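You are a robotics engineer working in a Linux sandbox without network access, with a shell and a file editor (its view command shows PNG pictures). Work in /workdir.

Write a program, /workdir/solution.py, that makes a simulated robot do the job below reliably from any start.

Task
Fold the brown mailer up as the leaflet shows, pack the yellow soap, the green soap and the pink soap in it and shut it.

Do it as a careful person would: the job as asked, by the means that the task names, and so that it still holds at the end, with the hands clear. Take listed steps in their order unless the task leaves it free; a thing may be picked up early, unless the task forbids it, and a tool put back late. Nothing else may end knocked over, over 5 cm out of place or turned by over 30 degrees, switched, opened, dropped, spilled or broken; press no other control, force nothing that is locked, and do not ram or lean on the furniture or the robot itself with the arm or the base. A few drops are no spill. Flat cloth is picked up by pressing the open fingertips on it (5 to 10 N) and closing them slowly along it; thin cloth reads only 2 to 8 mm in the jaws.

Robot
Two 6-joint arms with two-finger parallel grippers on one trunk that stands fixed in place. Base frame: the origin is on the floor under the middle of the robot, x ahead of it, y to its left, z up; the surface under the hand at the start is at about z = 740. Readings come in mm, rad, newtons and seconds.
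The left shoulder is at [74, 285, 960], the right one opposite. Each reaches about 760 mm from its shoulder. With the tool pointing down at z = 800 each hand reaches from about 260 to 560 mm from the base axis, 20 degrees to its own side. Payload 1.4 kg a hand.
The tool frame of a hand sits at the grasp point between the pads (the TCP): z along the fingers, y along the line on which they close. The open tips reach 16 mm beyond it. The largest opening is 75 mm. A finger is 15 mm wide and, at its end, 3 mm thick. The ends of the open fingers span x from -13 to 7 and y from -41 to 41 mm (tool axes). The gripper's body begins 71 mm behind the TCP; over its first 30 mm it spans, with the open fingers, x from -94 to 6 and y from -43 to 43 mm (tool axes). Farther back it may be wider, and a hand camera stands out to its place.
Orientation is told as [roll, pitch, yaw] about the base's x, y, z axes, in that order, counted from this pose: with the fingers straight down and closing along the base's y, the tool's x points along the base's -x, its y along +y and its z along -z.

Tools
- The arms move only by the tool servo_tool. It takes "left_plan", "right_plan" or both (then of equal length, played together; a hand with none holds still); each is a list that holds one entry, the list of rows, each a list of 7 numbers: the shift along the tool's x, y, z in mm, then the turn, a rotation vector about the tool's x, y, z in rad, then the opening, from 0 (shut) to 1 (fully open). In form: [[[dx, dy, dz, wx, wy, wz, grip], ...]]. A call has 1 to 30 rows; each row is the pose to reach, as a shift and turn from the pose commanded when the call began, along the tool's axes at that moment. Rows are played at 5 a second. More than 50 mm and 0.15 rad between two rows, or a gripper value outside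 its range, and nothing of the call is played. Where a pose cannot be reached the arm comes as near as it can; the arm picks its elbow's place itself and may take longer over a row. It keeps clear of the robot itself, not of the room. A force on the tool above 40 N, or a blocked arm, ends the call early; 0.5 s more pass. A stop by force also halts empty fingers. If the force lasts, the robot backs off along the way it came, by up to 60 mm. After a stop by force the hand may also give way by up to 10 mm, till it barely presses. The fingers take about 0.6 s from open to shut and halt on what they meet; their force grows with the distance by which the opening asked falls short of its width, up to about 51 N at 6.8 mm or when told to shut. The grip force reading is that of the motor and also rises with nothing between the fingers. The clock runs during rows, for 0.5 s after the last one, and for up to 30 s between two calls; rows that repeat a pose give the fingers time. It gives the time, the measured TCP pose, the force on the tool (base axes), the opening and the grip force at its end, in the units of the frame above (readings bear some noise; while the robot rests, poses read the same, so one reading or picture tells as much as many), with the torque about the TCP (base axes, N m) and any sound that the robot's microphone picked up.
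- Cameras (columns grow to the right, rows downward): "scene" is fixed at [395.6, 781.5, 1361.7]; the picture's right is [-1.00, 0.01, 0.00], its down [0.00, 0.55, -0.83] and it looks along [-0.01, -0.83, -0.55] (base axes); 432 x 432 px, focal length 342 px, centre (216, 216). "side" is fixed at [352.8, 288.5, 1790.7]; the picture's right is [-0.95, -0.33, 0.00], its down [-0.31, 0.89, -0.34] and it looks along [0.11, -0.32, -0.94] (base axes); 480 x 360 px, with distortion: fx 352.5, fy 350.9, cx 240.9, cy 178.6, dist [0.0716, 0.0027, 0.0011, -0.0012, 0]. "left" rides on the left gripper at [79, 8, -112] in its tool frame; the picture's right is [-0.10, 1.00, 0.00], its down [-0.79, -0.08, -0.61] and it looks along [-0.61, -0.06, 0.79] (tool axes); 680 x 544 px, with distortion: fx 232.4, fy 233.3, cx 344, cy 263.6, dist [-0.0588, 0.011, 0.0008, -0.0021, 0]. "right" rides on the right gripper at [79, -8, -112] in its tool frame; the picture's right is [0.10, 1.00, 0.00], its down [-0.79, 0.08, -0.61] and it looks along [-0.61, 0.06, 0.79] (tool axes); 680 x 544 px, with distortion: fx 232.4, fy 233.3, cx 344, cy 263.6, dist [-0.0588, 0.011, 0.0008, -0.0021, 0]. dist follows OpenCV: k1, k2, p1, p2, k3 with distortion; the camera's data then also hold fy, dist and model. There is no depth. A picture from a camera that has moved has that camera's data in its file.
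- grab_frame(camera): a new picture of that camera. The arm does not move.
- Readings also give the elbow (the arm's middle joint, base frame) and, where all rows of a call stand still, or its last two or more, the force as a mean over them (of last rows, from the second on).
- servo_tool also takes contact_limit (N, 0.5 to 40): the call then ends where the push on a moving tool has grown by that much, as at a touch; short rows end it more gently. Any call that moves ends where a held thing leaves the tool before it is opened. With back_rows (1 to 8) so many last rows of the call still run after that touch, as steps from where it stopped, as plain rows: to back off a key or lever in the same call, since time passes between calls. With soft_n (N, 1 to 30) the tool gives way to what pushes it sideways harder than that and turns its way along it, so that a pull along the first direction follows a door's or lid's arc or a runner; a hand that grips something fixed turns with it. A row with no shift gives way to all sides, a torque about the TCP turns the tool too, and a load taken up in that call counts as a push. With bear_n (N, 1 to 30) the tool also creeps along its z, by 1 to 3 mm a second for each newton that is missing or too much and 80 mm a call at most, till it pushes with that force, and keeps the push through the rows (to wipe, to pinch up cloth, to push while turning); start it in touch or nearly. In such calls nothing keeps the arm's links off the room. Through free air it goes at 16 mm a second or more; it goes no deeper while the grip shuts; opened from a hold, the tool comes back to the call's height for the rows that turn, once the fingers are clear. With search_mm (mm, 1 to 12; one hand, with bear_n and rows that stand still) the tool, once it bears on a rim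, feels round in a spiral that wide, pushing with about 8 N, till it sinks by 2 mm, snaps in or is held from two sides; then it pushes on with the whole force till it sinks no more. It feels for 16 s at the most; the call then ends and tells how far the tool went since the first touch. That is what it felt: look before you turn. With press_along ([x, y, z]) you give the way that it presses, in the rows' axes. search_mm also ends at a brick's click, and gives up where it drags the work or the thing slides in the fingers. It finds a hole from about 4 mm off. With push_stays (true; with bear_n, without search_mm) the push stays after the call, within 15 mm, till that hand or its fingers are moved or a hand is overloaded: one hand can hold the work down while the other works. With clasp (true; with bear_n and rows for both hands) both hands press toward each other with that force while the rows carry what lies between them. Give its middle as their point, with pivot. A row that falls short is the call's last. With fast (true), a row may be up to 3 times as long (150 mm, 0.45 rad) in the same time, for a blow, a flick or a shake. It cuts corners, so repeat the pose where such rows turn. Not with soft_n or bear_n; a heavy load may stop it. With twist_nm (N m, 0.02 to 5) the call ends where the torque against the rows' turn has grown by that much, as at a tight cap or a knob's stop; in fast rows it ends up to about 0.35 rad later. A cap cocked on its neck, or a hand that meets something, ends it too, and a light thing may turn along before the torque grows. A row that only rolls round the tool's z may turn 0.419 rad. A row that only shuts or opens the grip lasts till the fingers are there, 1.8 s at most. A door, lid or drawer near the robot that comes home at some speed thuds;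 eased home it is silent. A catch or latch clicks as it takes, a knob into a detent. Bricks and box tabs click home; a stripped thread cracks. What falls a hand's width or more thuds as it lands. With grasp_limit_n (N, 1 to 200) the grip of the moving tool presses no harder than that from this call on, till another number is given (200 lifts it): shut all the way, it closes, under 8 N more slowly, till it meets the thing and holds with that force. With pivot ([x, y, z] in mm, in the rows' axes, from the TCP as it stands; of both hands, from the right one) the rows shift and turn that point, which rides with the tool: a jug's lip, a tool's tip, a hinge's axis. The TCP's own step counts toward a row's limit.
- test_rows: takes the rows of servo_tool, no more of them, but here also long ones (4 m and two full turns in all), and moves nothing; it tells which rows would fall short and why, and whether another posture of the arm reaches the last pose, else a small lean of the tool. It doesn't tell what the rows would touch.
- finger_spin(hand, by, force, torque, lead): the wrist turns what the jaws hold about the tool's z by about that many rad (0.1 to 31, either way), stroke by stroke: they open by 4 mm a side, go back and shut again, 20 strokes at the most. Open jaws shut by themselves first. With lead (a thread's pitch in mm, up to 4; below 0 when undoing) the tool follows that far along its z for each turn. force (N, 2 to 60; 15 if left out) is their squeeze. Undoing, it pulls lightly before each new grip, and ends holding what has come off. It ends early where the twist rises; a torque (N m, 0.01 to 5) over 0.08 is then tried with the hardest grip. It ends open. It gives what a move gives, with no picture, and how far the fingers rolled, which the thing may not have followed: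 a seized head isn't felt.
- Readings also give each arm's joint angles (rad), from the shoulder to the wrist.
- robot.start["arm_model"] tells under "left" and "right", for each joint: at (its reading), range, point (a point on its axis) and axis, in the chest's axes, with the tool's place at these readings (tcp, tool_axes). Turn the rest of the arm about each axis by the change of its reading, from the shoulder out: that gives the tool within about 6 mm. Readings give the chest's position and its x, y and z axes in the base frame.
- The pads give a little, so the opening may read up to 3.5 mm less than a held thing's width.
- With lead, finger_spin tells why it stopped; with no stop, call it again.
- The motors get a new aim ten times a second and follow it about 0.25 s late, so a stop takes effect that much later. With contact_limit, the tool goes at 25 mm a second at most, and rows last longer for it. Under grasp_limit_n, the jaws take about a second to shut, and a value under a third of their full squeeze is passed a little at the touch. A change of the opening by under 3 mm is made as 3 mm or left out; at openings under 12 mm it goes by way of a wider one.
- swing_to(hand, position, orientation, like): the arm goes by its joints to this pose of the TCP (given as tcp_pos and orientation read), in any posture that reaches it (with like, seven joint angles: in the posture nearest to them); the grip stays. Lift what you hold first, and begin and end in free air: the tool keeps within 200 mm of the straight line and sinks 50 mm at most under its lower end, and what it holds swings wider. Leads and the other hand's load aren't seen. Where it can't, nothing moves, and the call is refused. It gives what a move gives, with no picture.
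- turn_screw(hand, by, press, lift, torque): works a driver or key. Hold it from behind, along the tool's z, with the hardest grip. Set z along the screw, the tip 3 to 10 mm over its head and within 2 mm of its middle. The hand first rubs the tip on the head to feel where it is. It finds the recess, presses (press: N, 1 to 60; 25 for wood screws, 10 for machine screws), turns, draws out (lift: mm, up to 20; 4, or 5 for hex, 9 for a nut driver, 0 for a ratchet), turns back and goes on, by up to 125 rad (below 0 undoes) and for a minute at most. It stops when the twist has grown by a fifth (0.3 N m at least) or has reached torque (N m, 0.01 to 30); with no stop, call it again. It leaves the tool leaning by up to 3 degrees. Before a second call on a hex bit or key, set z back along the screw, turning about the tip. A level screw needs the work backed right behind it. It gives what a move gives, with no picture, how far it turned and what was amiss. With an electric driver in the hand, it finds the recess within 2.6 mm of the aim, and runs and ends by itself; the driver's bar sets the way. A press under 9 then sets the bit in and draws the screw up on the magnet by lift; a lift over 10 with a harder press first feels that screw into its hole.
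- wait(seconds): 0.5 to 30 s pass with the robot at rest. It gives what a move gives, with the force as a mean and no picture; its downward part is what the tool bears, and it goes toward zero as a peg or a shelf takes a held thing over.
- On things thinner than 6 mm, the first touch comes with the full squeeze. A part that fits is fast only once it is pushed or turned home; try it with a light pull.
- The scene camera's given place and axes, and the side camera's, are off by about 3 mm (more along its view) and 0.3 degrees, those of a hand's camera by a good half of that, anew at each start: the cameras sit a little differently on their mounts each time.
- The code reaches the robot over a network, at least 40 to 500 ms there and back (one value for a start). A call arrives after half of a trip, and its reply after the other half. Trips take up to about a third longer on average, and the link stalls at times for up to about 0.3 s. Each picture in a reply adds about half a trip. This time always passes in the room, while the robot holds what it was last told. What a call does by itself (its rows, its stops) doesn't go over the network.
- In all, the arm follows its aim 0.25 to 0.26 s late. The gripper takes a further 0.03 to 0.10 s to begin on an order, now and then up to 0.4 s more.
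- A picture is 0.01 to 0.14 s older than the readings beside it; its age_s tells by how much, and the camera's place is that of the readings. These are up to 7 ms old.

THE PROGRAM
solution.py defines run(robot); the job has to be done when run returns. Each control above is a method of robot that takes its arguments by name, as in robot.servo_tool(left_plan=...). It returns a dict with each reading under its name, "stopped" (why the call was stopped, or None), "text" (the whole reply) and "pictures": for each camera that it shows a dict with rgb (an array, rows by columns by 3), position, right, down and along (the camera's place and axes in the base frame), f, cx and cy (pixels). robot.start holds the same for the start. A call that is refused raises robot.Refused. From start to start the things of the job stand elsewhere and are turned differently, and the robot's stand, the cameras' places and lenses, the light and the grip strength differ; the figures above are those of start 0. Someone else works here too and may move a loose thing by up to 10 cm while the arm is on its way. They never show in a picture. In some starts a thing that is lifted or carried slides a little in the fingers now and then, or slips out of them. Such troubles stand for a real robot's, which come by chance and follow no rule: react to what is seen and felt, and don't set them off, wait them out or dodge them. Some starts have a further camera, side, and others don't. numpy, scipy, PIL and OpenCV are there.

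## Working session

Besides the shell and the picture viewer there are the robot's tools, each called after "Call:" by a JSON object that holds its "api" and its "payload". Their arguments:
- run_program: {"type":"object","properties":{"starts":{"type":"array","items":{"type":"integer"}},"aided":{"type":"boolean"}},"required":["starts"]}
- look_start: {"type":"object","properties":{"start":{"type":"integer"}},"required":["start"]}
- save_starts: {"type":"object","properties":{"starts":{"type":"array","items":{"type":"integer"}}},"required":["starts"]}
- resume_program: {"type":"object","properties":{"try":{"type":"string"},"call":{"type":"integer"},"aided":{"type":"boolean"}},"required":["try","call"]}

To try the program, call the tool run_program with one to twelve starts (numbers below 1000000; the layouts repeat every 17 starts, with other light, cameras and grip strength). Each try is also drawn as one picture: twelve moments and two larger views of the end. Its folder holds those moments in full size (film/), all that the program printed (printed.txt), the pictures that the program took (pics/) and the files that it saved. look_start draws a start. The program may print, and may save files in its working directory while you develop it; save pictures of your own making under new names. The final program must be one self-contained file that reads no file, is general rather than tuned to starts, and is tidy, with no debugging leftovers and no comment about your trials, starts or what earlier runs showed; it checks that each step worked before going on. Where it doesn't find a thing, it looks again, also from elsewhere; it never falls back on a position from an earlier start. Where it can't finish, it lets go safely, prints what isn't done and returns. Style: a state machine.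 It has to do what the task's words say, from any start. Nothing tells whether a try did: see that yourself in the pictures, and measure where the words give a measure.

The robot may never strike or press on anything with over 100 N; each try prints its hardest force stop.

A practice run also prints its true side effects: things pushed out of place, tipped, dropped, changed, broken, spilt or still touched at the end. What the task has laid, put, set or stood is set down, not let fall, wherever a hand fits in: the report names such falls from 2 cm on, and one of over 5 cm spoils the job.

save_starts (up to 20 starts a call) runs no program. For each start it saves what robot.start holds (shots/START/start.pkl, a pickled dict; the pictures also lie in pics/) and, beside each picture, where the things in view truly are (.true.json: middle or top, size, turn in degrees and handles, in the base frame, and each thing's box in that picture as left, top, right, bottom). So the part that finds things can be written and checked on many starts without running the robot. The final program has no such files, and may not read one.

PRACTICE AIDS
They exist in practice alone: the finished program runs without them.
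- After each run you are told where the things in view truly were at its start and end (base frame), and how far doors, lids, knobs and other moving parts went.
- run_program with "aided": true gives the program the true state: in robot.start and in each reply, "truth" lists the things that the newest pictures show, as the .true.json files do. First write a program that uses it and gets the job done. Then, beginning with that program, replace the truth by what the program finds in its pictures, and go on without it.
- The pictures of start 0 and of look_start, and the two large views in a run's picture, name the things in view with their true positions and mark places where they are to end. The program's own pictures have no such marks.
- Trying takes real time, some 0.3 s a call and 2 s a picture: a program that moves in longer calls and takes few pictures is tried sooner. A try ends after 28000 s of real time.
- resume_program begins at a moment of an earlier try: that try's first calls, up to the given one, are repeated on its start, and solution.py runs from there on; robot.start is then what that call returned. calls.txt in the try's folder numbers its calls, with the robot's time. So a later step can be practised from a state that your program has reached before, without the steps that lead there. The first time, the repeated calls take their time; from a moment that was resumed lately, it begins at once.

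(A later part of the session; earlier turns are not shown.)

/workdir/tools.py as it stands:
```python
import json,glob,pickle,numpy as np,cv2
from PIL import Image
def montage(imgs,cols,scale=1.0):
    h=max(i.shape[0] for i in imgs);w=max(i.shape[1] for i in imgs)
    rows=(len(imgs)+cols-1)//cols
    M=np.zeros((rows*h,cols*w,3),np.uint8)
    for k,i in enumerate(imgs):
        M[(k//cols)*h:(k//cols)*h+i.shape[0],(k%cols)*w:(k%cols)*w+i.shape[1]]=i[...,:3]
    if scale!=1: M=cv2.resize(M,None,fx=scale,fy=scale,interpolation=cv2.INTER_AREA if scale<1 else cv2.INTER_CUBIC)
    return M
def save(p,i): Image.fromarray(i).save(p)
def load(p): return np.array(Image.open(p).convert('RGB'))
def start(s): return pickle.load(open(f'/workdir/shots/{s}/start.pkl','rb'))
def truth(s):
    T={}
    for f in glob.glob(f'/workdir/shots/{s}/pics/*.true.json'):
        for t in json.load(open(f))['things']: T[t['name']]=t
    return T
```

```bash
cd /workdir; cat src/p3_sight.py
```

```text
# ---------------------------------------------------------------------------------------- pictures

SOAP_SIZE = vec(42, 64, 17)
SOAP_CORNERS = np.array([(x, y, z) for x in (-0.5, 0.5) for y in (-0.5, 0.5) for z in (0, 1)]) * SOAP_SIZE
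SOAP_HUES = {'yellow': (34, 75), 'green': (95, 172), 'pink': (305, 368)}


class View:
    """A picture and its camera. `place` is the camera's pose, and `side` names the hand that carries it."""

    def __init__(self, picture, side=None):
        self.side = side
        self.place = pose(orthonormal(np.array([picture[k] for k in ('right', 'down', 'along')]).T), picture['position'])
        self.focal = vec(picture['f'], picture.get('fy', picture['f']))
        self.centre = vec(picture['cx'], picture['cy'])
        self.lens = np.array(picture.get('dist', np.zeros(5)), float)
        self.colour = cv2.GaussianBlur(picture['rgb'].astype(np.float32), (0, 0), 0.6)
        self.hidden = np.zeros(self.colour.shape[:2], np.uint8)
        red, green, blue = np.moveaxis(self.colour, 2, 0)
        self.hue, saturation, value = np.moveaxis(cv2.cvtColor(self.colour / 255, cv2.COLOR_RGB2HSV), 2, 0)
        self.saturation = saturation * (value > 0.1)
        total = red + blue + 12
        self.mat = (blue - red > 0.07 * total) & (green - blue < 0.03 * total)
        self.card = (self.hue > 15) & (self.hue < 62) & (self.saturation > 0.2)

    @property
    def eye(self):
        return self.place[:3, 3]

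    def depth(self, points):
        return (points - self.eye) @ self.place[:3, 2]

    def project(self, points):
        seen = (points - self.eye) @ self.place[:3, :3]
        x, y = np.moveaxis(seen[..., :2] / np.maximum(seen[..., 2:], 1e-3), -1, 0)
        k1, k2, p1, p2, k3 = self.lens
        r2 = np.minimum(x * x + y * y, 9)
        k = 1 + r2 * (k1 + r2 * (k2 + r2 * k3))
        bent = [x * k + 2 * p1 * x * y + p2 * (r2 + 2 * x * x), y * k + p1 * (r2 + 2 * y * y) + 2 * p2 * x * y]
        return np.stack(bent, -1) * self.focal + self.centre

    def flatten(self, pixels):
        """Pixels as points of the plane one unit in front of the camera."""
        matrix = np.array([(self.focal[0], 0, self.centre[0]), (0, self.focal[1], self.centre[1]), (0, 0, 1)])
        pixels = np.asarray(pixels, float).reshape(-1, 1, 2)
        return cv2.undistortPointsIter(pixels, matrix, self.lens, None, None, (3, 20, 1e-6)).reshape(-1, 2)

    def on_plane(self, pixels, height):
        rays = np.insert(self.flatten(pixels), 2, 1, axis=1) @ self.place[:3, :3].T
        return self.eye + rays * ((height - self.eye[2]) / np.minimum(rays[:, 2:], -0.01))

    def hide(self, solids):
        """Marks what these convex solids cover as not seen."""
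        layer = np.zeros_like(self.hidden)
        for corners in solids:
            corners = corners[self.depth(corners) > 5]
            if len(corners) > 2:
                pixels = np.clip(self.project(corners), -2000, 3000).astype(np.int32)
                cv2.fillConvexPoly(layer, cv2.convexHull(pixels), 1)
        self.hidden |= cv2.dilate(layer, np.ones((5, 5), np.uint8))
        self.mat &= self.hidden == 0
        self.card &= self.hidden == 0

    def gradient(self, points, normals):
        """How far each point's image moves along its normal for a millimetre along each axis."""
        moved = self.project(points + 0.1 * np.eye(3)[:, None]) - self.project(points)
        return 10 * (moved * normals).sum(2).T

    def normals(self, points, along, out):
        """Where edges lie in the picture, their normals there (toward `out`), and the pixels to a millimetre."""
        pixels = self.project(points)
        tangent = self.project(points + along) - pixels
        scale = norm(tangent, axis=1)
        normals = tangent[:, ::-1] * (1, -1) / np.maximum(scale, 1e-6)[:, None]
        return pixels, normals * np.sign(dots(self.project(points + 0.2 * out) - pixels, normals))[:, None], scale


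def dots(a, b):
    return (a * b).sum(-1)


def sample(image, pixels, outside=0):
    pixels = pixels.astype(np.float32)
    return cv2.remap(image, pixels[..., 0], pixels[..., 1], cv2.INTER_LINEAR, borderValue=outside)


def nominal_mount(side):
    axes = [(0.0977 * side, -0.787, -0.6092), (0.9952, 0.0771 * side, 0.0598 * side), (0, -0.6122, 0.7907)]
    return pose(orthonormal(np.array(axes)), (79, -8 * side, -112))


def find_mount(view, width):
    """The hand camera's pose on its gripper, from the outline of the open fingers; and the share of that seen."""
    outer_z, inner_z = np.arange(12, -45, -4.0), np.arange(10, -22, -4.0)
    outer_y = np.interp(-outer_z, (-12, 8, 12, 44), (2.88, 6.45, 7.25, 20.66))
    inner_x = (-9.2, -12.9, -16.3, -19.1, -21.7, -24.1, -26.5, -29.4)
    edges = []
    for s in (-1, 1):
        y = s * width / 2 - 0.2
        edges += [((6.8, y + s * thick, z), (0, s * slope, 1), (0, s, 0))
                  for z, thick, slope in zip(outer_z, outer_y, np.gradient(outer_y, outer_z))]
        edges += [((x, y, z), (0.8, 0, 1), -EX) for x, z in zip(inner_x, inner_z)]
        edges += [((6.3, y + s * 1.1, 15.4), EY, EZ)] * 2
    points, along, out = np.moveaxis(np.array(edges, float), 1, 0)
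    view.place, shift = nominal_mount(view.side), np.zeros(3)
    for reach in (7, 4, 2):
        pixels, normals, _ = view.normals(points, along / 2, out)
        steps = np.arange(-reach - 2, reach + 2.01, 0.1)
        light = sample(view.colour.sum(2), pixels[:, None] + normals[:, None] * steps[:, None])
        rise = gaussian_filter1d(light, 6, axis=1, order=1)[:, 20:-20] * 10
        offset, clarity = steps[20:-20][rise.argmax(1)], np.clip(rise.max(1) / 40, 0, 1) ** 2
        J, change = -view.gradient(points, normals), np.zeros(3)
        for softness in (3, 2, 1, 0.5, 0.5):
            weight = clarity / (1 + ((offset - J @ change) / softness) ** 2)
            change = np.linalg.solve(J.T * weight @ J + 0.02 * np.eye(3), J.T @ (weight * offset) - 0.02 * shift)
        shift += change
        view.place = shifted(view.place, *change)
    return view.place, weight.mean()


def find_blank(views):
    """The flat blank's pose from any pictures of the table, and how well it fits (1 at best)."""
    cell = 4.0
    grid = np.stack(np.meshgrid(np.arange(-100, 1000, cell), np.arange(-600, 600, cell), [TABLE + 2], indexing='ij'), -1)[:, :, 0]
    card, mat = np.zeros((2, *grid.shape[:2]), np.float32)
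    for view in views:
        pixels, ahead = view.project(grid), view.depth(grid) > 0.45 * norm(grid - view.eye, axis=-1)
        card += sample(view.card.astype(np.float32), pixels) * ahead
        mat += sample(view.mat.astype(np.float32), pixels) * ahead
    card, mat = (card, mat) / np.maximum(card + mat, 1)
    span = np.arange(-78, 79) * cell
    stencil = np.stack(np.meshgrid(span, span, [0], indexing='ij'), -1)[:, :, 0]
    found = []
    for yaw in range(-180, 180, 4):
        inside = (panel_at(stencil @ turn(EZ, yaw)) != 255).astype(np.float32)
        ring = cv2.dilate(inside, np.ones((9, 9))) - inside
        score = cv2.filter2D(card - 2 * mat, -1, inside / inside.sum(), borderType=cv2.BORDER_CONSTANT)
        score += cv2.filter2D(mat - card, -1, ring / ring.sum(), borderType=cv2.BORDER_CONSTANT)
        best = np.unravel_index(score.argmax(), score.shape)
        found.append((on_table(*grid[best][:2], yaw), score[best] / 2))
    return max(found, key=lambda item: item[1])


def patch(x, y, half_x, half_y):
    """Points on the table round (x, y)."""
    return np.array([(x + dx, y + dy, TABLE) for dx in np.arange(-half_x, half_x + 1, 10) for dy in np.arange(-half_y, half_y + 1, 10)])


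def on_mat(views, points):
    """The share of these points that some picture shows as bare mat."""
    seen = [(sample(view.mat.astype(np.uint8), view.project(points)[None])[0] > 0) & (view.depth(points) > 0) for view in views]
    return np.any(seen, axis=0).mean()


def fit_soap(view, outline):
    """The soap's pose (origin under its middle) that fits these outline pixels, and the misfit in mm."""
    flat, on_top = view.flatten(outline), view.on_plane(outline, TABLE + 10)
    middle = (on_top.max(0) + on_top.min(0)) / 2
    distance, to_camera = norm(middle - view.eye), inv(view.place)

    def place(x):
        return pose(rotv(vec(x[4], x[5], 0) * 0.02) @ rotv(EZ * x[2]), (x[0], x[1], TABLE + 6 * x[3]))

    def misfit(x):
        corners = apply(to_camera @ place(x), SOAP_CORNERS)
        sides = ConvexHull(corners[:, :2] / corners[:, 2:]).equations
        return np.r_[(flat @ sides[:, :2].T + sides[:, 2]).max(1) * distance, x[3:] * (2 if view.side else 40)]

    fits = [least_squares(misfit, [*middle[:2], yaw, 0, 0, 0], loss='soft_l1', max_nfev=25,
                          x_scale=(1, 1, 0.03, 0.2, 0.5, 0.5)) for yaw in (0, 1.05, 2.1)]
    best = min(fits, key=lambda fit: fit.cost)
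    soap = place(best.x)
    return soap if soap[0, 1] > 0 else soap @ pose(turn(EZ, 180)), np.percentile(np.abs(best.fun[:-3]), 80)


def find_soaps(view, names):
    """Those of the named soaps that lie free on the mat, each with its pose (y pointing away) and misfit."""
    things = cv2.morphologyEx((~view.mat & (view.hidden == 0)).astype(np.uint8), cv2.MORPH_OPEN, np.ones((3, 3)))
    count, labels, stats, centres = cv2.connectedComponentsWithStats(things, connectivity=4)
    unseen = cv2.dilate(np.pad(view.hidden[1:-1, 1:-1], 1, constant_values=1), np.ones((5, 5)))
    found = {}
    for i in range(1, count):
        size, depth = stats[i, 4], view.depth(view.on_plane(centres[i], TABLE + 10))[0]
        if size < 30 or not 900 < size * (depth / view.focal[0]) ** 2 < 9000:
            continue
        blob = labels == i
        hues = view.hue[blob & (view.saturation > 0.3)]
        share = {name: ((hues - low) % 360 < high - low).sum() / size for name, (low, high) in SOAP_HUES.items()}
        name = max(share, key=lambda n: share[n] * (0.3 if n == 'yellow' else 1))
        rim = max(cv2.findContours(blob.astype(np.uint8), cv2.RETR_EXTERNAL, cv2.CHAIN_APPROX_NONE)[0], key=len)[:, 0]
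        free = rim[unseen[rim[:, 1], rim[:, 0]] == 0]
        if name in names and share[name] > 0.1 and len(free) > 0.6 * len(rim):
            soap, misfit = fit_soap(view, free[::max(1, len(free) // 80)])
            if misfit < min(1.5 + depth / 250, found.get(name, (None, np.inf))[1]):
                found[name] = soap, misfit
    return found


# ------------------------------------------------------------------------------ following the mailer

Edges = namedtuple('Edges', 'panel point pixel normal offset weight')


def visible_rim(view, frames, shown):
    """Of the rim samples in `shown`, those that a camera should see: cut edges, and creases that are bent.

    Returns their panels, places, pixels, normals and scales, whether card lies beyond them, and
    whether the picture is sure to get darker across them.
    """
    own, other = frames[RIM_PANEL], frames[RIM_NEXT]
    point = np.einsum('nij,nj->ni', own[:, :3, :3], RIM_POINT) + own[:, :3, 3]
    out, onward = (np.einsum('nij,nj->ni', frame[:, :3, :3], RIM_OUT) for frame in (own, other))
    along, distance = np.cross(own[:, :3, 2], out), norm(view.eye - point, axis=1)
    sight = (view.eye - point) / distance[:, None]
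    facing, other_facing = dots(own[:, :3, 2], sight), dots(other[:, :3, 2], sight)
    face, other_face = own[:, :3, 2] * np.sign(facing)[:, None], other[:, :3, 2] * np.sign(other_facing)[:, None]
    crease, bend = RIM_NEXT != RIM_PANEL, dots(out, onward)
    outline = crease & (facing * other_facing < 0)
    in_front = outline & (dots(onward, face) > 0)  # the panel beyond the crease hides this one
    face[in_front], facing[in_front], out[in_front] = other_face[in_front], other_facing[in_front], -onward[in_front]
    both_seen, brow = crease & ~outline, np.cross(along, sight)
    brow *= (np.sign(dots(brow, out)) / np.maximum(norm(brow, axis=1), 0.01))[:, None]
    mitre = (face + other_face) / np.clip(1 + dots(face, other_face), 1, 2)[:, None]
    point = point + HALF * np.where(outline[:, None], brow, np.where(both_seen[:, None], mitre, face))

    def hits(points):
        t = cast(frames, view.eye, points)
        t[RIM_PANEL, np.arange(len(points))] = t[RIM_NEXT, np.arange(len(points))] = np.inf
        return t.min(0)

    pixel, normal, scale = view.normals(point, along, out)
    good = shown & (hits(point) > 1 - 1 / distance) & (np.abs(facing) > 0.12) & (scale > 0.12)
    good &= (view.depth(point) > 0.4 * distance) & (pixel > 3).all(1) & (pixel + 4 < view.hidden.shape[::-1]).all(1)
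    good &= ~crease | np.where(outline, bend < cos(12), (bend < cos(30)) & (np.abs(other_facing) > 0.2) & (RIM_PANEL != 0))
    on_card = np.isfinite(hits(point + 5 * out)) | both_seen | ((RIM_PANEL == 0) & ~crease)
    cut_shows = ~crease & (dots(out, sight) * view.focal[0] / distance * 2 * HALF > 0.8)
    return [a[good] for a in (RIM_PANEL, point, pixel, normal, scale, on_card, cut_shows)]


def find_edges(view, frames, shown, reach):
    """For each visible edge of the model, the four likeliest edges of the picture within `reach` pixels."""
    panel, point, pixel, normal, scale, on_card, cut_shows = visible_rim(view, frames, shown)
    if not len(panel):
        return Edges(panel, point, pixel, normal, np.zeros((0, 4)), np.zeros((0, 4)))
    steps = np.arange(-reach - 4, reach + 4.01, 0.5)
    line = pixel[:, None] + normal[:, None] * steps[:, None]
    aside = (normal[:, ::-1] * (-1, 1) * np.clip(scale, 0.6, 2)[:, None])[:, None]
    colour = sum(sample(view.colour, line + k * aside) for k in (-1, 0, 1)) / 3
    red, blue = colour[..., 0], colour[..., 2]
    warmth = (red - blue) / (red + blue + 20)
    level = np.maximum(red[:, 3:-13], red[:, 13:-3]) + 25
    drop, chill = (-2 * gaussian_filter1d(tone, 1.2, axis=1, order=1)[:, 8:-8] / level
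                   for tone in (red - 0.35 * blue, 0.55 * (red - blue)))
    to_mat = np.clip((0.02 - np.minimum(warmth[:, 13:-3], warmth[:, 16:])) / 0.08, 0, 1)
    score = np.where(on_card[:, None], np.where(cut_shows[:, None], drop, 0.7 * np.abs(drop)),
                     np.maximum(drop, chill) * (0.4 + 1.6 * to_mat))
    score = score * np.clip((warmth[:, 3:-13] - 0.03) / 0.08, 0, 1)
    free = cv2.dilate(sample(view.hidden, line, 1), np.ones((1, 9)))[:, 8:-8] == 0
    peak = np.zeros_like(free)
    peak[:, 1:-1] = (score[:, 1:-1] >= score[:, :-2]) & (score[:, 1:-1] > score[:, 2:])
    score = np.sqrt(np.clip(score / 0.15, 0, 1)) * (free & peak & (score > 0.02))
    best, seen = np.argsort(-score, axis=1)[:, :4], free[:, free.shape[1] // 2]
    return Edges(*(a[seen] for a in (panel, point, pixel, normal, steps[8:-8][best], np.take_along_axis(score, best, 1))))


def cover(view, frames):
    """The areas in square mm of card and of mat in the picture where the model has card."""
    mask = np.zeros(view.hidden[::4, ::4].shape, np.uint8)
    for frame, outline in zip(frames, OUTLINE):
        corners = apply(frame, outline)
        corners = corners[view.depth(corners) > 0.3 * norm(corners - view.eye, axis=1)]
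        if len(corners) > 2:
            cv2.fillPoly(mask, [np.round(view.project(corners) * 4).astype(np.int32)], 1, shift=4)
    mask = cv2.erode(mask, np.ones((2, 2))) > 0
    cell = (4 * norm(frames[0, :3, 3] - view.eye) / view.focal[0]) ** 2
    return view.card[::4, ::4][mask].sum() * cell, view.mat[::4, ::4][mask].sum() * cell


class Model:
    """What is known of the mailer and of the hands' true places, with its covariance.

    The state holds the mailer's place and its turn about x, y and z, the creases' angles, and for each
    hand two errors of its readings (a shift and a turn in the tool's frame): one that stays, and one
    that comes and goes as the arm moves.
    """

    CREASES = slice(6, 6 + COUNT)
    STEADY = {RIGHT: np.arange(6) + 6 + COUNT, LEFT: np.arange(6) + 12 + COUNT}
    PASSING = {RIGHT: np.arange(6) + 18 + COUNT, LEFT: np.arange(6) + 24 + COUNT}
    STEADY_SD, PASSING_SD = vec(5, 5, 5, 3.5, 3.5, 3.5), vec(3, 3, 3, 1.2, 1.2, 1.2)

    def __init__(self, place):
        self.state = np.zeros(30 + COUNT)
        self.spread = np.diag(np.r_[np.ones(6 + COUNT), [*self.STEADY_SD] * 2, [*self.PASSING_SD] * 2] ** 2)
        self.spread[6, 6] = 1e-6
        self.shown = np.ones(len(RIM_POINT), bool)
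        self.locked = {}
        self.agreement = 0.0
        self.put(place, 5, 2)
        self.loosen(0, 0.5)

    def copy(self):
        return copy.deepcopy(self)

    @property
    def place(self):
        return pose(rotv(rad(vec(*self.state[3:5], 0))) @ turn(EZ, self.state[5]), self.state[:3])

    @property
    def frames(self):
        return panel_frames(self.place, self.state[self.CREASES])

    def angle(self, name):
        return self.state[6 + INDEX[name]]

    def doubt(self, name):
        return np.sqrt(self.spread[6 + INDEX[name], 6 + INDEX[name]])

    def error(self, side):
        """The tool's true pose in the frame of its pose as read."""
        error = self.state[self.STEADY[side]] + self.state[self.PASSING[side]]
        return pose(rotv(rad(error[3:])), error[:3])

    def reset(self, index, value, sd):
        self.state[index], self.spread[index], self.spread[:, index] = value, 0, 0
        self.spread[index, index] = np.square(sd)

    def expect(self, name, angle, sd=6):
        self.reset(6 + INDEX[name], angle, sd)

    def put(self, place, shift_sd, turn_sd):
        self.reset([0, 1, 5], (*place[:2, 3], yaw_of(place)), (shift_sd, shift_sd, turn_sd))

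    def lock(self, side):
        """A side wall has clicked home: its creases stay as they are, and its ears are out of sight."""
        self.locked |= {'front': 90, 'back': 90, ('front_ear', side): 91, ('back_ear', side): 91,
                        ('outer', side): 89.6, ('top', side): 81.5, ('inner', side): 98.5}
        for ear in (INDEX['front_ear', side], INDEX['back_ear', side]):
            self.shown &= (RIM_PANEL != ear) & (RIM_NEXT != ear)
        self.loosen(0, 0.5)

    def cover_floor(self):
        """Soaps hide the foot of the walls from within."""
        self.shown &= ((RIM_PANEL != 0) | (RIM_NEXT != 0)) & (np.abs(RIM_POINT[:, 0]) < 212)

    def hand_moved(self, side, amount):
        """The passing error fades, and a new one takes its place; `amount` is about 1 for a long move."""
        index, kept = self.PASSING[side], np.exp(-amount)
        self.state[index] *= kept
        self.spread[index] *= kept
        self.spread[:, index] *= kept
        self.spread[index, index] += (1 - kept ** 2) * self.PASSING_SD ** 2

    def loosen(self, slid, tipped):
        """Allows for what may have happened since the last look: a slide in mm, and a tilt in degrees."""
        index = [0, 1, 5]
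        self.spread[index, index] += vec(slid, slid, 0.4 * slid) ** 2
        self.reset([2, 3, 4], (TABLE + HALF, 0, 0), (1.2 * tipped, tipped, tipped))
        index = np.arange(7, 6 + COUNT)
        self.spread[index, index] += np.clip(36 - self.spread[index, index], 0, 2.25)
        for name, angle in self.locked.items():
            self.expect(name, angle, 1)
        for side in BOTH:
            self.hand_moved(side, 0.02)

    def aim(self, view):
        """Puts a hand's camera where the model has it."""
        view.place = view.reading @ self.error(view.side) @ view.mount

    def jacobian(self, view, frames, edges):
        """How the edges move across the picture, in pixels for a unit of each part of the state."""
        pull, J = view.gradient(edges.point, edges.normal), np.zeros((len(edges.point), len(self.state)))
        axes = np.einsum('kij,kj->ki', frames[:, :3, :3], AXIS)
        pivots = np.einsum('kij,kj->ki', frames[:, :3, :3], PIVOT) + frames[:, :3, 3]
        hand = view.reading @ self.error(view.side)
        J[:, :3], J[:, 3:6] = pull, rad(np.cross(edges.point - self.state[:3], pull))
        J[:, self.CREASES] = rad(dots(np.cross(edges.point[:, None] - pivots, pull[:, None]), axes)) * MOVES[edges.panel]
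        J[:, self.STEADY[view.side]] = J[:, self.PASSING[view.side]] = -np.hstack(
            [pull @ view.reading[:3, :3], rad(np.cross(edges.point - hand[:3, 3], pull)) @ hand[:3, :3]])
        return J

    def fitted(self, views, reaches, start=None):
        """The model after these pictures: fitted to their edges from `start`, within ever fewer pixels."""
        new, certainty = self.copy(), np.linalg.inv(self.spread)
        new.state = (self.state if start is None else start).copy()
        for reach in reaches:
            frames, rows = new.frames, []
            for view in views:
                new.aim(view)
                edges = find_edges(view, frames, self.shown, reach)
                rows.append((new.jacobian(view, frames, edges), edges.offset, edges.weight))
            J, offset, weight = (np.vstack(part) for part in zip(*rows))
            change = np.zeros(len(self.state))
            for width in np.geomspace(0.7 * reach, max(0.8, 0.2 * reach), 6):
                likeness = weight * np.exp(-0.5 * ((offset - (J @ change)[:, None]) / width) ** 2)
                share = weight * likeness / (likeness.sum(1, keepdims=True) + 0.15) / max(4, width ** 2)
                new.spread = np.linalg.inv(J.T * share.sum(1) @ J + certainty)
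                change = new.spread @ (J.T @ dots(share, offset) + certainty @ (self.state - new.state))
            new.state += change
        new.judge(views)
        strain = new.state - self.state
        new.score -= 0.5 * strain @ certainty @ strain
        return new

    def judge(self, views):
        """Scores the model against pictures, by its edges and by the card and the mat under its outline."""
        frames, self.found, self.sought, card, mat = self.frames, np.zeros(COUNT), np.zeros(COUNT), 0, 0
        for view in views:
            self.aim(view)
            edges = find_edges(view, frames, self.shown, 3)
            np.add.at(self.found, edges.panel, (edges.weight * (np.abs(edges.offset) <= 1.5)).max(1, initial=0))
            np.add.at(self.sought, edges.panel, 1)
            card, mat = np.add(cover(view, frames), (card, mat))
        self.score = self.found.sum() - 0.35 * self.sought.sum() + (card - 2 * mat) / 400
        self.agreement = self.found.sum() / (self.sought.sum() + 10) - 2 * mat / (card + mat + 1)

    def updated(self, views):
        """The best fit to these pictures, tried from several places and from several angles of each doubtful crease."""
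        def better(best, start, reaches=(10, 6, 4, 3)):
            return max(best, self.fitted(views, reaches, start), key=lambda model: model.score)

        best = better(self.fitted(views, (24, 16, 10, 6, 4, 3)), self.state)
        for i in (0, 1, 5):
            for sign in (-1.6, 1.6):
                best = better(best, self.state + sign * self.spread[i] / np.sqrt(self.spread[i, i]))
        for name, i in INDEX.items():
            if self.doubt(name) > 8:
                step = 6 if name in ('back', 'lid') else 14
                for angle in self.angle(name) + np.arange(-2.2 * self.doubt(name), 2.2 * self.doubt(name), step):
                    if -30 < angle < 175 and abs(angle - best.angle(name)) > step / 2:
                        best = better(best, np.where(np.arange(len(self.state)) == 6 + i, angle, best.state))
        return better(best, best.state, (6, 4, 3))

    def searched(self, views):
        """The best fit to these pictures if the mailer may have been moved by as much as 12 cm."""
        for view in views:
            self.aim(view)
        frames, centre = inv(self.place) @ self.frames, self.state[[0, 1, 5]]

        def covered(spot):
            return sum(np.dot(cover(view, on_table(*spot) @ frames), (1, -1)) for view in views)

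        spots = [centre + (x, y, yaw) for x in range(-120, 121, 30) for y in range(-120, 121, 30) for yaw in (-24, 0, 24)]
        fits = []
        for spot in sorted(spots, key=covered)[-3:]:
            for size in (1, 1, 0.5, 0.5, 0.25, 0.25):
                spot = max([spot, *(spot + size * np.vstack([np.eye(3), -np.eye(3)]) * (16, 16, 9))], key=covered)
            moved = self.copy()
            moved.put(on_table(*spot), 10, 5)
            fits.append(moved.updated(views))
        return max(fits, key=lambda model: model.score)
```

```bash
cd /workdir; cat dev/harness.py dev/stub.py dev/sum.sh dev/vs.py; cat dev/opts.json; ls runs | tail -15; dev/sum.sh 080 full | cut -c1-260 | head -150
```

```text
"""Development wrapper: logs, dumps and resumes."""
import sys,os,pickle,json,time,traceback; sys.path[:0]=['/workdir/dev']
import numpy as np, prog
from prog import *
from PIL import Image
np.set_printoptions(precision=1,suppress=True,linewidth=200)
TN={'front wall':'front','back wall':'back','lid':'lid','tuck flap':'tuck'}
for s_,k_ in (('left',-1),('right',1)):
    for a_,b_ in (('front ear','front_ear'),('back ear','back_ear'),('lid wing','wing'),('outer wall','outer'),('wall top','top'),('inner wall','inner')): TN[s_+' '+a_]=(b_,k_)
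def short(k): return k if isinstance(k,str) else {'front_ear':'fe','back_ear':'be','wing':'w','outer':'o','top':'t','inner':'i'}[k[0]]+'LR'[k[1]>0]
def log(*a):
    with open('log.txt','a') as f: print(*a,file=f)
def overlay(v,m):
    m.aim(v); im=np.clip(v.colour,0,255).astype(np.uint8); e=find_edges(v,m.frames,m.shown,3)
    for p,g in zip(e.pixel,(e.weight*(abs(e.offset)<=1.5)).max(1,initial=0)): im[int(round(p[1])),int(round(p[0]))]=(0,255,0) if g>.3 else (255,0,0)
    return im
class Spy:
    def __init__(s,robot): s.r=robot; s.start=robot.start; s.Refused=robot.Refused; s.n=0; s.truth={}; s.true={}
    def __getattr__(s,name):
        def f(**k):
            s.n+=1; r=getattr(s.r,name)(**k)
            if 'truth' in r:
                s.truth={t['name'].replace('brown mailer ',''):t for t in r['truth']}
                s.true={TN[n]:t['now'] for n,t in s.truth.items() if n in TN}
            for line in r['text'].split('\n'):
                if not line.startswith(('stops so','left_','right_','time_s','chest','taken','left joints allow','right joints allow')) or 'short' in line: log('     >',s.n,line[:110])
            return r
        return f
class Dev(Job):
    nv=0; opts={}
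    def ts(s,all=False):
        R=s.robot; m=R.truth.get('brown mailer'); out=''
        if m: out=f"box({m['centre'][0]:.0f},{m['centre'][1]:.0f},{m['yaw']:.0f})"+(f" tilt{m['tilt']}" if m['tilt'] else '')
        for n in INDEX:
            e=s.model.angle(n); t=R.true.get(n)
            if n=='floor': continue
            if t is None:
                if not R.true and abs(e)>3 and n not in s.model.locked: out+=f' {short(n)}~{e:.0f}'
            elif abs(e-t)>(7 if n in s.model.locked else 4): out+=f' {short(n)}={t:.0f}~{e:.0f}'
            elif n not in s.model.locked and abs(t)>3 and (all or abs(t-s.told.get(n,0))>3): out+=f' {short(n)}={t:.0f}'
            if t is not None: s.told[n]=t
        return out
    def snap(s,side):
        pic=s.picture(SIDE_NAME[side]); v=s.view_of(pic,side); v.pic=pic; s.shots.append(v); return v
    def look(s,sides,**k):
        s.shots=[]; before=s.model.copy(); res={h:(np.linalg.norm(s.arms.reading(h)[:3,3]-s.arms.goal[h][:3,3])) for h in each(sides)}
        try: return super().look(sides,**k)
        finally:
            m=s.model; txt=''
            for v in s.shots:
                Image.fromarray(overlay(v,m)).save(f'v{s.nv:03d}.jpg',quality=92); h=v.side
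                pickle.dump(dict(pic=v.pic,side=h,reading=v.reading,mount=v.mount,hidden=np.packbits(v.hidden),before=before,after=m,k=k,true=s.robot.true,box=s.robot.truth.get('brown mailer')),open(f'd{s.nv:03d}.pkl','wb'))
                jump=np.linalg.norm(apply(inv(m.place)@v.reading@m.error(h),TIP)-apply(inv(before.place)@v.reading@before.error(h),TIP))
                txt+=f" v{s.nv} {'LR'[h>0]}{apply(s.real(h),TIP).round().astype(int)} lag{res[h]:.0f} jump{jump:.0f}"; s.nv+=1
            log(f'  {sys._getframe(1).f_code.co_name[:14]}',txt,f'ag{m.agreement:.2f}',s.ts(sys._getframe(1).f_code.co_name=='survey'))
    def move(s,sides,*w,**k):
        try: return super().move(sides,*w,**k)
        finally:
            if s.state in s.opts.get('trace',()):
                h=each(sides)[0]; v=s.snap(h); Image.fromarray(np.clip(v.colour,0,255).astype(np.uint8)).save(f'v{s.nv:03d}.jpg',quality=92); s.nv+=1; F=lambda h:(s.model.place[:3,:3].T@s.arms.reply[SIDE_NAME[h]+'_wrist_force']*(h,1,1)).round().astype(int)
                log(f'     L{sys._getframe(1).f_lineno} v{s.nv-1}',*[f"{'LR'[h>0]}{apply(s.real(h),TIP).round().astype(int)} F{F(h)} w{s.arms.width(h):.0f}" for h in each(sides)],s.truestr())
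    def truestr(s):
        R=s.robot; m=R.truth.get('brown mailer'); out=f"box({m['centre'][0]:.0f},{m['centre'][1]:.0f},{m['yaw']:.0f})"+(f" tilt{m['tilt']}" if m['tilt'] else '') if m else ''
        for n,t in R.true.items():
            if abs(t-s.told.get(n,0))>2: out+=f' {short(n)}={t:.0f}'; s.told[n]=t
        return out
    def carry_out(s,state,subject):
        d={k:v for k,v in s.__dict__.items() if k not in ('robot','shots')}; R=s.robot; s.arms.robot=None; s.tries[(state,*subject)]-=1
        pickle.dump(d,open(f's{R.n:03d}.pkl','wb')); s.arms.robot=R; s.tries[(state,*subject)]+=1; s.state=state.name
        log(f"== {state.name} {subject} call {R.n} t={s.arms.reply['time_s']:.0f}")
        if state.name in s.opts.get('stop',()) or sum(s.tries.values())>s.n0+s.opts.get('steps',999): raise SystemExit
        super().carry_out(state,subject)
    def recover(s):
        log('  !! TROUBLE',repr(sys.exc_info()[1]),[f.lineno for f in traceback.extract_tb(sys.exc_info()[2])][1:3])
        if s.opts.get('halt'): Image.fromarray(s.picture('scene')['rgb']).save(f'v{s.nv:03d}.jpg'); s.shots=[]; log('  ',s.truestr()); raise SystemExit
        super().recover()
def run(robot):
    opts=json.load(open('/workdir/dev/opts.json')); R=Spy(robot); job=Dev.__new__(Dev); job.told={}; job.shots=[]; job.state=''
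    if 'resume' in opts:
        job.__dict__.update(pickle.load(open(opts['resume'],'rb'))); job.robot=job.arms.robot=R; R.n=int(opts['resume'][-7:-4]); job.nv=0; job.told={}
        R.start=dict(pictures=dict.fromkeys(job.cams))
    else: job.__init__(R); job.cams=list(robot.start['pictures'])
    job.opts=opts; job.n0=sum(job.tries.values())
    try: job.run(); log('END',job.decide())
    except SystemExit: log('stopped')
    except Exception: log(traceback.format_exc())
import sys; sys.path.insert(0,'/workdir/dev')
import harness
def run(robot): harness.run(robot)
#!/bin/bash
# usage: sum.sh RUN [full]  - one line a state
for d in /workdir/runs/$1_start*; do echo "--- $(basename $d)"
if [ -n "$2" ]; then cat $d/log.txt; else
python3 - $d <<'PY'
import sys,re
L=open(sys.argv[1]+'/log.txt').read().split('\n'); out=''; 
for l in L:
    if l.startswith('=='): m=re.match(r'== (\w+) \[(.*)\] call (\d+)',l); out+=f"\n{m[1]} {m[2]} c{m[3]}"
    elif l.startswith('  survey'): out+=' -> '+re.search(r'v\d+',l)[0]+' '+l[l.rindex(' ag'):][1:]
    elif l.startswith('     >'): out+=' |'+l[6:70] if 'was asked' not in l and 'force on the tool changed' not in l else ' |touch'
    elif not l.startswith('  ') or l.startswith(('  !!','   box','  File','    ')) and not l.startswith('     L'): out+=' '+l.strip()
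print(out.strip())
PY
fi; done
import sys; sys.path.insert(0,'/workdir')
from tools import *
d=glob.glob(f'/workdir/runs/{sys.argv[1]}')[0] if '_' in sys.argv[1] else glob.glob(f'/workdir/runs/{sys.argv[1]}_*')[0]
ims=[]
for a in sys.argv[2:]:
    i=load(f'{d}/v{int(a):03d}.jpg'); i=(i[:400,60:620] if i.shape[0]==544 else (i[16:416] if i.shape[0]==432 else i)).copy(); cv2.putText(i,a,(4,16),0,.6,(255,255,0),2); ims.append(i)
save('/workdir/tmp/m.png',montage(ims,min(3 if len(ims)!=4 else 2,len(ims))))
{"halt":1,"stop":["SIDE_WALL"]}
070_start0
071_start0
072_start0
073_start0
074_start0
075_start0
076_start0
077_start0
078_start0
079_start1
079_start10
079_start4
080_start0
080_start2
080_start7
--- 080_start0
== FIND [] call 0 t=0
  find  v0 R[147  44 200] lag2 jump5 v1 L[168 -39 200] lag3 jump5 ag0.88 box(371,-9,-105)
  survey  v2 R[163  12 169] lag5 jump2 v3 L[149 -65 170] lag5 jump5 ag0.85 box(371,-9,-105)
== CENTRE [np.True_] call 12 t=7
  centre  v4 R[84 16 22] lag6 jump1 v5 L[121  -5  20] lag5 jump2 ag0.90 box(371,-9,-105)
  survey  v6 R[172   4 169] lag3 jump32 v7 L[151 -51 170] lag4 jump30 ag0.87 box(372,-17,-100)
== CENTRE [np.True_] call 20 t=18
  centre  v8 R[81 21 22] lag3 jump4 v9 L[123   3  20] lag2 jump5 ag0.90 box(372,-17,-100)
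  survey  v10 R[167  -2 169] lag3 jump24 v11 L[155 -46 168] lag4 jump22 ag0.89 box(371,-21,-98)
== CENTRE [np.True_] call 28 t=29
  centre  v12 R[83 20 21] lag5 jump5 v13 L[123   1  22] lag5 jump6 ag0.90 box(371,-21,-98)
  survey  v14 R[164  -5 169] lag2 jump22 v15 L[157 -42 169] lag2 jump17 ag0.88 box(369,-23,-97)
== BACK_EAR [1] call 36 t=40
  pin  v16 L[56 78 14] lag1 jump4 ag0.90 box(369,-23,-97)
  fold_back_ear  v17 R[138  76  19] lag4 jump4 ag0.88 box(369,-23,-97)
  fold_back_ear  v18 R[138  74  21] lag2 jump1 ag0.88 box(369,-23,-97)
  fold_back_ear  v19 R[138  75  20] lag1 jump1 ag0.87 box(369,-23,-97)
  fold_back_ear  v20 R[138  75  20] lag2 jump0 ag0.88 box(369,-23,-97) beR=6
  survey  v21 R[164 -10 169] lag2 jump3 v22 L[157 -46 170] lag3 jump3 ag0.88 box(369,-23,-97) beR=6
== BACK_EAR [1] call 51 t=68
  pin  v23 L[57 77 15] lag3 jump4 ag0.90 box(369,-23,-97)
  fold_back_ear  v24 R[139  77  19] lag2 jump3 ag0.88 box(369,-23,-97)
  fold_back_ear  v25 R[137  74  20] lag2 jump2 ag0.88 box(369,-23,-97) beR=21
  fold_flap  v26 R[96 74 42] lag2 jump3 ag0.87 box(369,-23,-97) beR=69
  survey  v27 R[162  -8 169] lag2 jump3 v28 L[158 -49 168] lag4 jump4 ag0.86 box(369,-23,-97) beR=92
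== BACK_EAR [-1] call 67 t=96
  pin  v29 R[55 78 15] lag4 jump5 ag0.88 box(369,-23,-97)
  fold_back_ear  v30 L[139  75  19] lag3 jump2 ag0.88 box(369,-23,-97)
  fold_back_ear  v31 L[137  75  21] lag1 jump1 ag0.88 box(369,-23,-97)
  fold_back_ear  v32 L[137  77  20] lag1 jump0 ag0.87 box(369,-23,-97) beL=18
  fold_flap  v33 L[98 73 39] lag4 jump4 ag0.85 box(369,-23,-97) beL=66
  survey  v34 R[168 -10 170] lag2 jump7 v35 L[154 -47 169] lag3 jump5 ag0.85 box(369,-23,-97) beL=93 beR=92
== BACK_WALL [] call 85 t=130
     > 86 left hand out of reach, approached as far as the arm can: row 6 (row 6: joint 4 at its end (1 is at the should
  !! TROUBLE Trouble('out of reach') [1360, 57]
   box(369,-23,-97)
stopped
--- 080_start2
== FIND [] call 0 t=0
  find  v0 R[ 123 -156  198] lag2 jump9 v1 L[ 42 125 200] lag3 jump3 ag0.87 box(351,33,-31)
  survey  v2 R[  67 -147  170] lag5 jump3 v3 L[ 97 131 169] lag2 jump2 ag0.85 box(351,33,-31)
== MOVE_SOAP ['green'] call 12 t=7
     > 24 stopped in row 2 (right hand): the force on the tool changed by as much as was asked; the commanded pose now l
  survey  v4 R[  67 -147  170] lag2 jump2 v5 L[ 94 131 169] lag3 jump2 ag0.85 box(351,33,-31)
== CENTRE [np.True_] call 31 t=28
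  centre  v6 R[109 -31  22] lag5 jump3 v7 L[41 58 20] lag9 jump9 ag0.89 box(351,33,-31)
  survey  v8 R[ 116 -106  169] lag2 jump102 v9 L[162  68 168] lag4 jump84 ag0.86 box(361,9,-57)
== CENTRE [np.True_] call 39 t=41
  centre  v10 R[112   0  22] lag5 jump7 v11 L[71 49 17] lag9 jump9 ag0.89 box(361,9,-57)
  survey  v12 R[141 -73 169] lag2 jump61 v13 L[172  32 167] lag5 jump51 ag0.87 box(355,11,-70)
== CENTRE [np.True_] call 47 t=55
  centre  v14 R[123   9  23] lag5 jump5 v15 L[82 48 17] lag10 jump8 ag0.87 box(355,11,-70)
  survey  v16 R[152 -52 169] lag4 jump38 v17 L[172  12 167] lag6 jump31 ag0.87 box(351,13,-77)
== CENTRE [np.True_] call 55 t=66
  centre  v18 R[123  21  22] lag4 jump6 v19 L[81 38 18] lag9 jump8 ag0.87 box(351,13,-77)
  survey  v20 R[153 -45 169] lag2 jump32 v21 L[171   9 167] lag5 jump29 ag0.87 box(350,13,-79)
== BACK_EAR [1] call 63 t=78
  pin  v22 L[54 73 10] lag7 jump6 ag0.88 box(350,13,-79)
  fold_back_ear  v23 R[136  78  20] lag4 jump5 ag0.86 box(350,13,-79)
  fold_back_ear  v24 R[136  75  21] lag1 jump2 ag0.84 box(350,13,-79) beR=5
  fold_back_ear  v25 R[138  75  19] lag2 jump1 ag0.86 box(350,13,-79) beR=20
  fold_flap  v26 R[96 76 42] lag2 jump3 ag0.85 box(350,13,-79) beR=69
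  survey  v27 R[154 -46 169] lag2 jump4 v28 L[167  10 168] lag4 jump5 ag0.86 box(349,14,-79) beR=92
== BACK_EAR [-1] call 81 t=113
  pin  v29 R[57 79 14] lag3 jump7 ag0.86 box(349,14,-79)
  fold_back_ear  v30 L[142  72  15] lag9 jump3 ag0.87 box(349,14,-79)
  fold_back_ear  v31 L[143  71  17] lag7 jump2 ag0.87 box(349,14,-79)
  fold_back_ear  v32 L[143  73  18] lag7 jump1 ag0.87 box(349,14,-79)
  fold_back_ear  v33 L[142  73  17] lag6 jump0 ag0.87 box(349,14,-79) beL=14
  survey  v34 R[157 -47 170] lag3 jump5 v35 L[165  11 167] lag5 jump5 ag0.87 box(349,14,-79) beL=14 beR=92
== BACK_EAR [-1] call 96 t=142
  pin  v36 R[55 79 14] lag3 jump6 ag0.89 box(349,14,-79)
  fold_back_ear  v37 L[142  73  15] lag9 jump3 ag0.88 box(349,14,-79)
  fold_flap  v38 L[100  69  38] lag11 jump3 ag0.84 box(349,14,-79) beL=64
  survey  v39 R[158 -49 170] lag4 jump4 v40 L[164  11 167] lag4 jump4 ag0.85 box(350,13,-79) beL=94 beR=92
== BACK_WALL [] call 110 t=165
     > 111 right hand out of reach, approached as far as the arm can: row 6 (row 6: joint 4 at its end (1 is at the shoul
  !! TROUBLE Trouble('out of reach') [1360, 57]
   box(350,13,-79)
stopped
--- 080_start7
== FIND [] call 0 t=0
  find  v0 R[217 106 200] lag1 jump12 v1 L[   9 -127  203] lag2 jump10 ag0.84 box(463,63,-137)
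  survey  v2 R[144  84 167] lag2 jump2 v3 L[  71 -157  166] lag1 jump6 ag0.84 box(463,63,-137)
== MOVE_SOAP ['green'] call 12 t=8
     > 24 stopped in row 2 (right hand): the force on the tool changed by as much as was asked; the commanded pose now l
  survey  v4 R[145  87 167] lag3 jump3 v5 L[  71 -151  169] lag1 jump2 ag0.85 box(463,63,-137)
== CENTRE [np.True_] call 31 t=29
  centre  v6 R[153  31  22] lag5 jump3 v7 L[ 17 -33  22] lag5 jump12 ag0.87 box(463,63,-137)
  survey  v8 R[164  37 169] lag5 jump62 v9 L[ 132 -116  166] lag4 jump97 ag0.79 box(390,22,-116)
== CENTRE [np.True_] call 39 t=42
  centre  v10 R[123  31  19] lag3 jump4 v11 L[ 66 -12  20] lag1 jump10 ag0.84 box(390,22,-116)
  survey  v12 R[159  26 168] lag5 jump51 v13 L[153 -76 164] lag5 jump52 ag0.77 box(372,20,-107)
== CENTRE [np.True_] call 47 t=56
  centre  v14 R[125  28  22] lag7 jump5 v15 L[78  6 20] lag6 jump12 ag0.79 box(372,20,-107)
  survey  v16 R[163  16 167] lag6 jump42 v17 L[159 -62 167] lag4 jump38 ag0.78 box(369,22,-103)
== CENTRE [np.True_] call 55 t=68
  centre  v18 R[126  18  23] lag7 jump6 v19 L[76  6 21] lag6 jump13 ag0.77 box(369,22,-103)
  survey  v20 R[163  12 167] lag5 jump37 v21 L[159 -61 164] lag5 jump34 ag0.77 box(368,22,-102)
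== BACK_EAR [1] call 63 t=79
  pin  v22 L[52 78 14] lag4 jump7 ag0.88 box(368,22,-102)
  fold_back_ear  v23 R[136  72  19] lag5 jump3 ag0.88 box(368,22,-102)
  fold_back_ear  v24 R[137  74  20] lag1 jump2 ag0.88 box(368,22,-102)
  fold_back_ear  v25 R[138  75  21] lag2 jump0 ag0.88 box(368,22,-102)
  fold_back_ear  v26 R[139  76  19] lag2 jump0 ag0.88 box(368,22,-102) beR=10
  survey  v27 R[161   6 168] lag2 jump3 v28 L[155 -72 156] lag6 jump18 ag0.78 box(368,22,-102) beR=10
== BACK_EAR [1] call 78 t=108
  pin  v29 L[48 90 21] lag4 jump17 ag0.90 box(368,22,-102)
  fold_back_ear  v30 R[136  74  18] lag4 jump4 ag0.88 box(368,22,-102)
  fold_flap  v31 R[98 74 40] lag6 jump1 ag0.87 box(368,22,-102) beR=67
  survey  v32 R[160   7 170] lag1 jump5 v33 L[158 -74 160] lag5 jump14 ag0.75 box(368,22,-102) beR=91
== BACK_EAR [-1] call 92 t=133
  pin  v34 R[56 80 15] lag4 jump9 ag0.88 box(368,22,-102)
  fold_back_ear  v35 L[135  83  23] lag4 jump8 ag0.85 box(368,22,-102)
  fold_back_ear  v36 L[141  73  18] lag3 jump3 ag0.87 box(368,22,-102)
  fold_back_ear  v37 L[139  77  20] lag3 jump1 ag0.88 box(368,22,-102) beL=19
  fold_flap  v38 L[100  75  38] lag6 jump3 ag0.75 box(368,22,-102) beL=64~60
  survey  v39 R[165   2 169] lag4 jump3 v40 L[152 -66 166] lag3 jump6 ag0.75 box(368,22,-102) beL=93 beR=91
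== BACK_WALL [] call 110 t=168
     > 111 left hand out of reach, approached as far as the arm can: row 6 (row 6: joint 4 at its end (1 is at the should
  !! TROUBLE Trouble('out of reach') [1360, 57]
   box(368,22,-102)
stopped
```

```bash
cd /workdir; wc -l dev/*.py; grep -n "^def \|^    def " dev/ops.py; python3 dev/vs.py 080_start7 9 28 33 29 35 38
```

```text
   226 dev/core.py
    29 dev/dbg.py
    44 dev/dry.py
    62 dev/dry2.py
    20 dev/exp.py
    12 dev/exp_home.py
    86 dev/harness.py
   129 dev/job.py
    74 dev/lab.py
    95 dev/model.py
   395 dev/ops.py
    46 dev/outline.py
    63 dev/plan.py
  1710 dev/prog.py
    82 dev/see.py
    11 dev/show.py
     3 dev/stub.py
    12 dev/t1.py
     6 dev/t10.py
    10 dev/t11.py
    22 dev/t12.py
    15 dev/t13.py
    13 dev/t14.py
     6 dev/t15.py
     6 dev/t16.py
     7 dev/t17.py
    24 dev/t18.py
    12 dev/t19.py
    37 dev/t2.py
    12 dev/t20.py
    21 dev/t21.py
    12 dev/t22.py
    23 dev/t23.py
    18 dev/t3.py
    21 dev/t4.py
     8 dev/t5.py
    13 dev/t6.py
    12 dev/t7.py
    18 dev/t8.py
    26 dev/t9.py
   156 dev/track.py
    40 dev/u1.py
    11 dev/u2.py
     7 dev/vs.py
  3655 total
3:def pin(s,sd,x,y,w,tilt=30,lift=True,f=20):
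7:def drag(s,goal,first=False):
25:def tips(s,y,tip,pts):
29:def pry(s,sd,y,x0,L,rise=30):
34:def ear(s,sd,e,over=163):
42:def pin2(s,sd,x,y,tilt=10,f=16,z=70,F=(0,0)):
46:def away(s,sd,z=70,x=60):
48:def ears(s,e):
52:def G(e,a,tilt,l,r,back=0,dz=0,x=95):
55:def carry(s,poses,Ms,**k):
62:def backwall(s,xc=405):
73:def flap(s,sd,front,along,pts,u=0,w=30,inner=False,pin=None):
84:def pin3(s,sd,T,f=22,z=80):
87:def frontwall(s,sd=1):
110:def earpose(a,z=44,l=36):
113:def frontear(s,sd,over=152):
119:def pinch(s,sd,front,along,d,w,t,f,z=1.5):
122:def pinchpry(s,sd,front,along,x0,L,to,name,f=25,sq=9,hold=0,t0=4,w0=74,z0=70):
131:def wallgrip(s,sd,a,X=76,u=15,f=10):
135:def letgo(s,sd,w=30,d=50):
137:def pushear(s,sd,over=156):
139:    def P(a,f=0,z=38,l=33):
147:def holdback(s,sd,a0):
152:def rod(p,t,v=28,Y=-8,w=0):
156:def chain(h1,h2,h3,l):
159:def roll(s,sd):
175:def click(s,sd):
178:def setback(s,sd,a):
180:def lidf(phi,back=90): return hinge((0,51.5,0),EX,rad(back-90))@pose(rotv(EX*rad(phi)),(0,51.5,63.3))
181:def tuckgrip(phi,tau,k,x=45,l=22,back=0):
184:def corner(phi,w,l=32,m=35,r=58,out=15,rel=0,off=0):
190:def lidgrip(phi,k=62,x=72,r=52,back=0):
193:def ridge(p,w,k=30,t=0,x=10,phi=0,F=None):
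197:def tuckfold(s,sd=1,phi=38):
204:    def P(a,t,f,l=46,w=66):
214:def soapgrip(t=27,off=-8,lean_=0,z=0):
218:def soap(s,sd,name,x,ln):
230:def holdside(s,sd,Y=-8):
233:def tuckturn(s,sd=1,k=50):
239:def shove(s,sd,goal):
244:def wings(s,phi0,to=52):
246:    def go(rows,**k):
256:def roof(phi,tau,t,l=33,k=15,x=0,wmax=72):
263:def lidpress(phi,r,t,w,k=15,x=0,dz=0):
266:def shut(s,sd,phi,tau):
274:def winggrip(w,k=55,d=24,r=56,back=0,phi=0):
278:def upright(S):
281:def pick(s,sd,name,S,t=27):
292:def place(s,sd,x,ln):
299:def creases(s,xc=412):
314:def BM(x,y,yaw=-90): return pose(rotv(EZ*rad(yaw)),(x,y,741.5))
315:def clasp(phi,X,d,r,tau=62,lift=0,l=24,dx=33,g=None):
320:def wingsin(s):
322:    def go(rows,**k):
329:def span(front,rear,k=18,x=12):
334:def tuckin(s,sd=1):
336:    def go(rows,**k):
347:def poke(p,t,k=15,x=0):
351:def onlid(phi,r,off=1.5): return vec(r*n(phi)-off*c(phi),r*c(phi)+off*n(phi))
352:def ontuck(phi,tau,l,off=1.5): return onlid(phi,99.3,0)+onlid(phi+tau,l,off)
353:def presslid(s,sd=1,to=78):
360:def backstop(s,sd=-1):
365:def tuckpush(s,sd=1):
374:def home(s,sd=1):
379:def fork(p,t,w,k=25,x=4):
383:def tuckfork(s,sd=1):
385:    def go(p,t,w,tag,**k):
```

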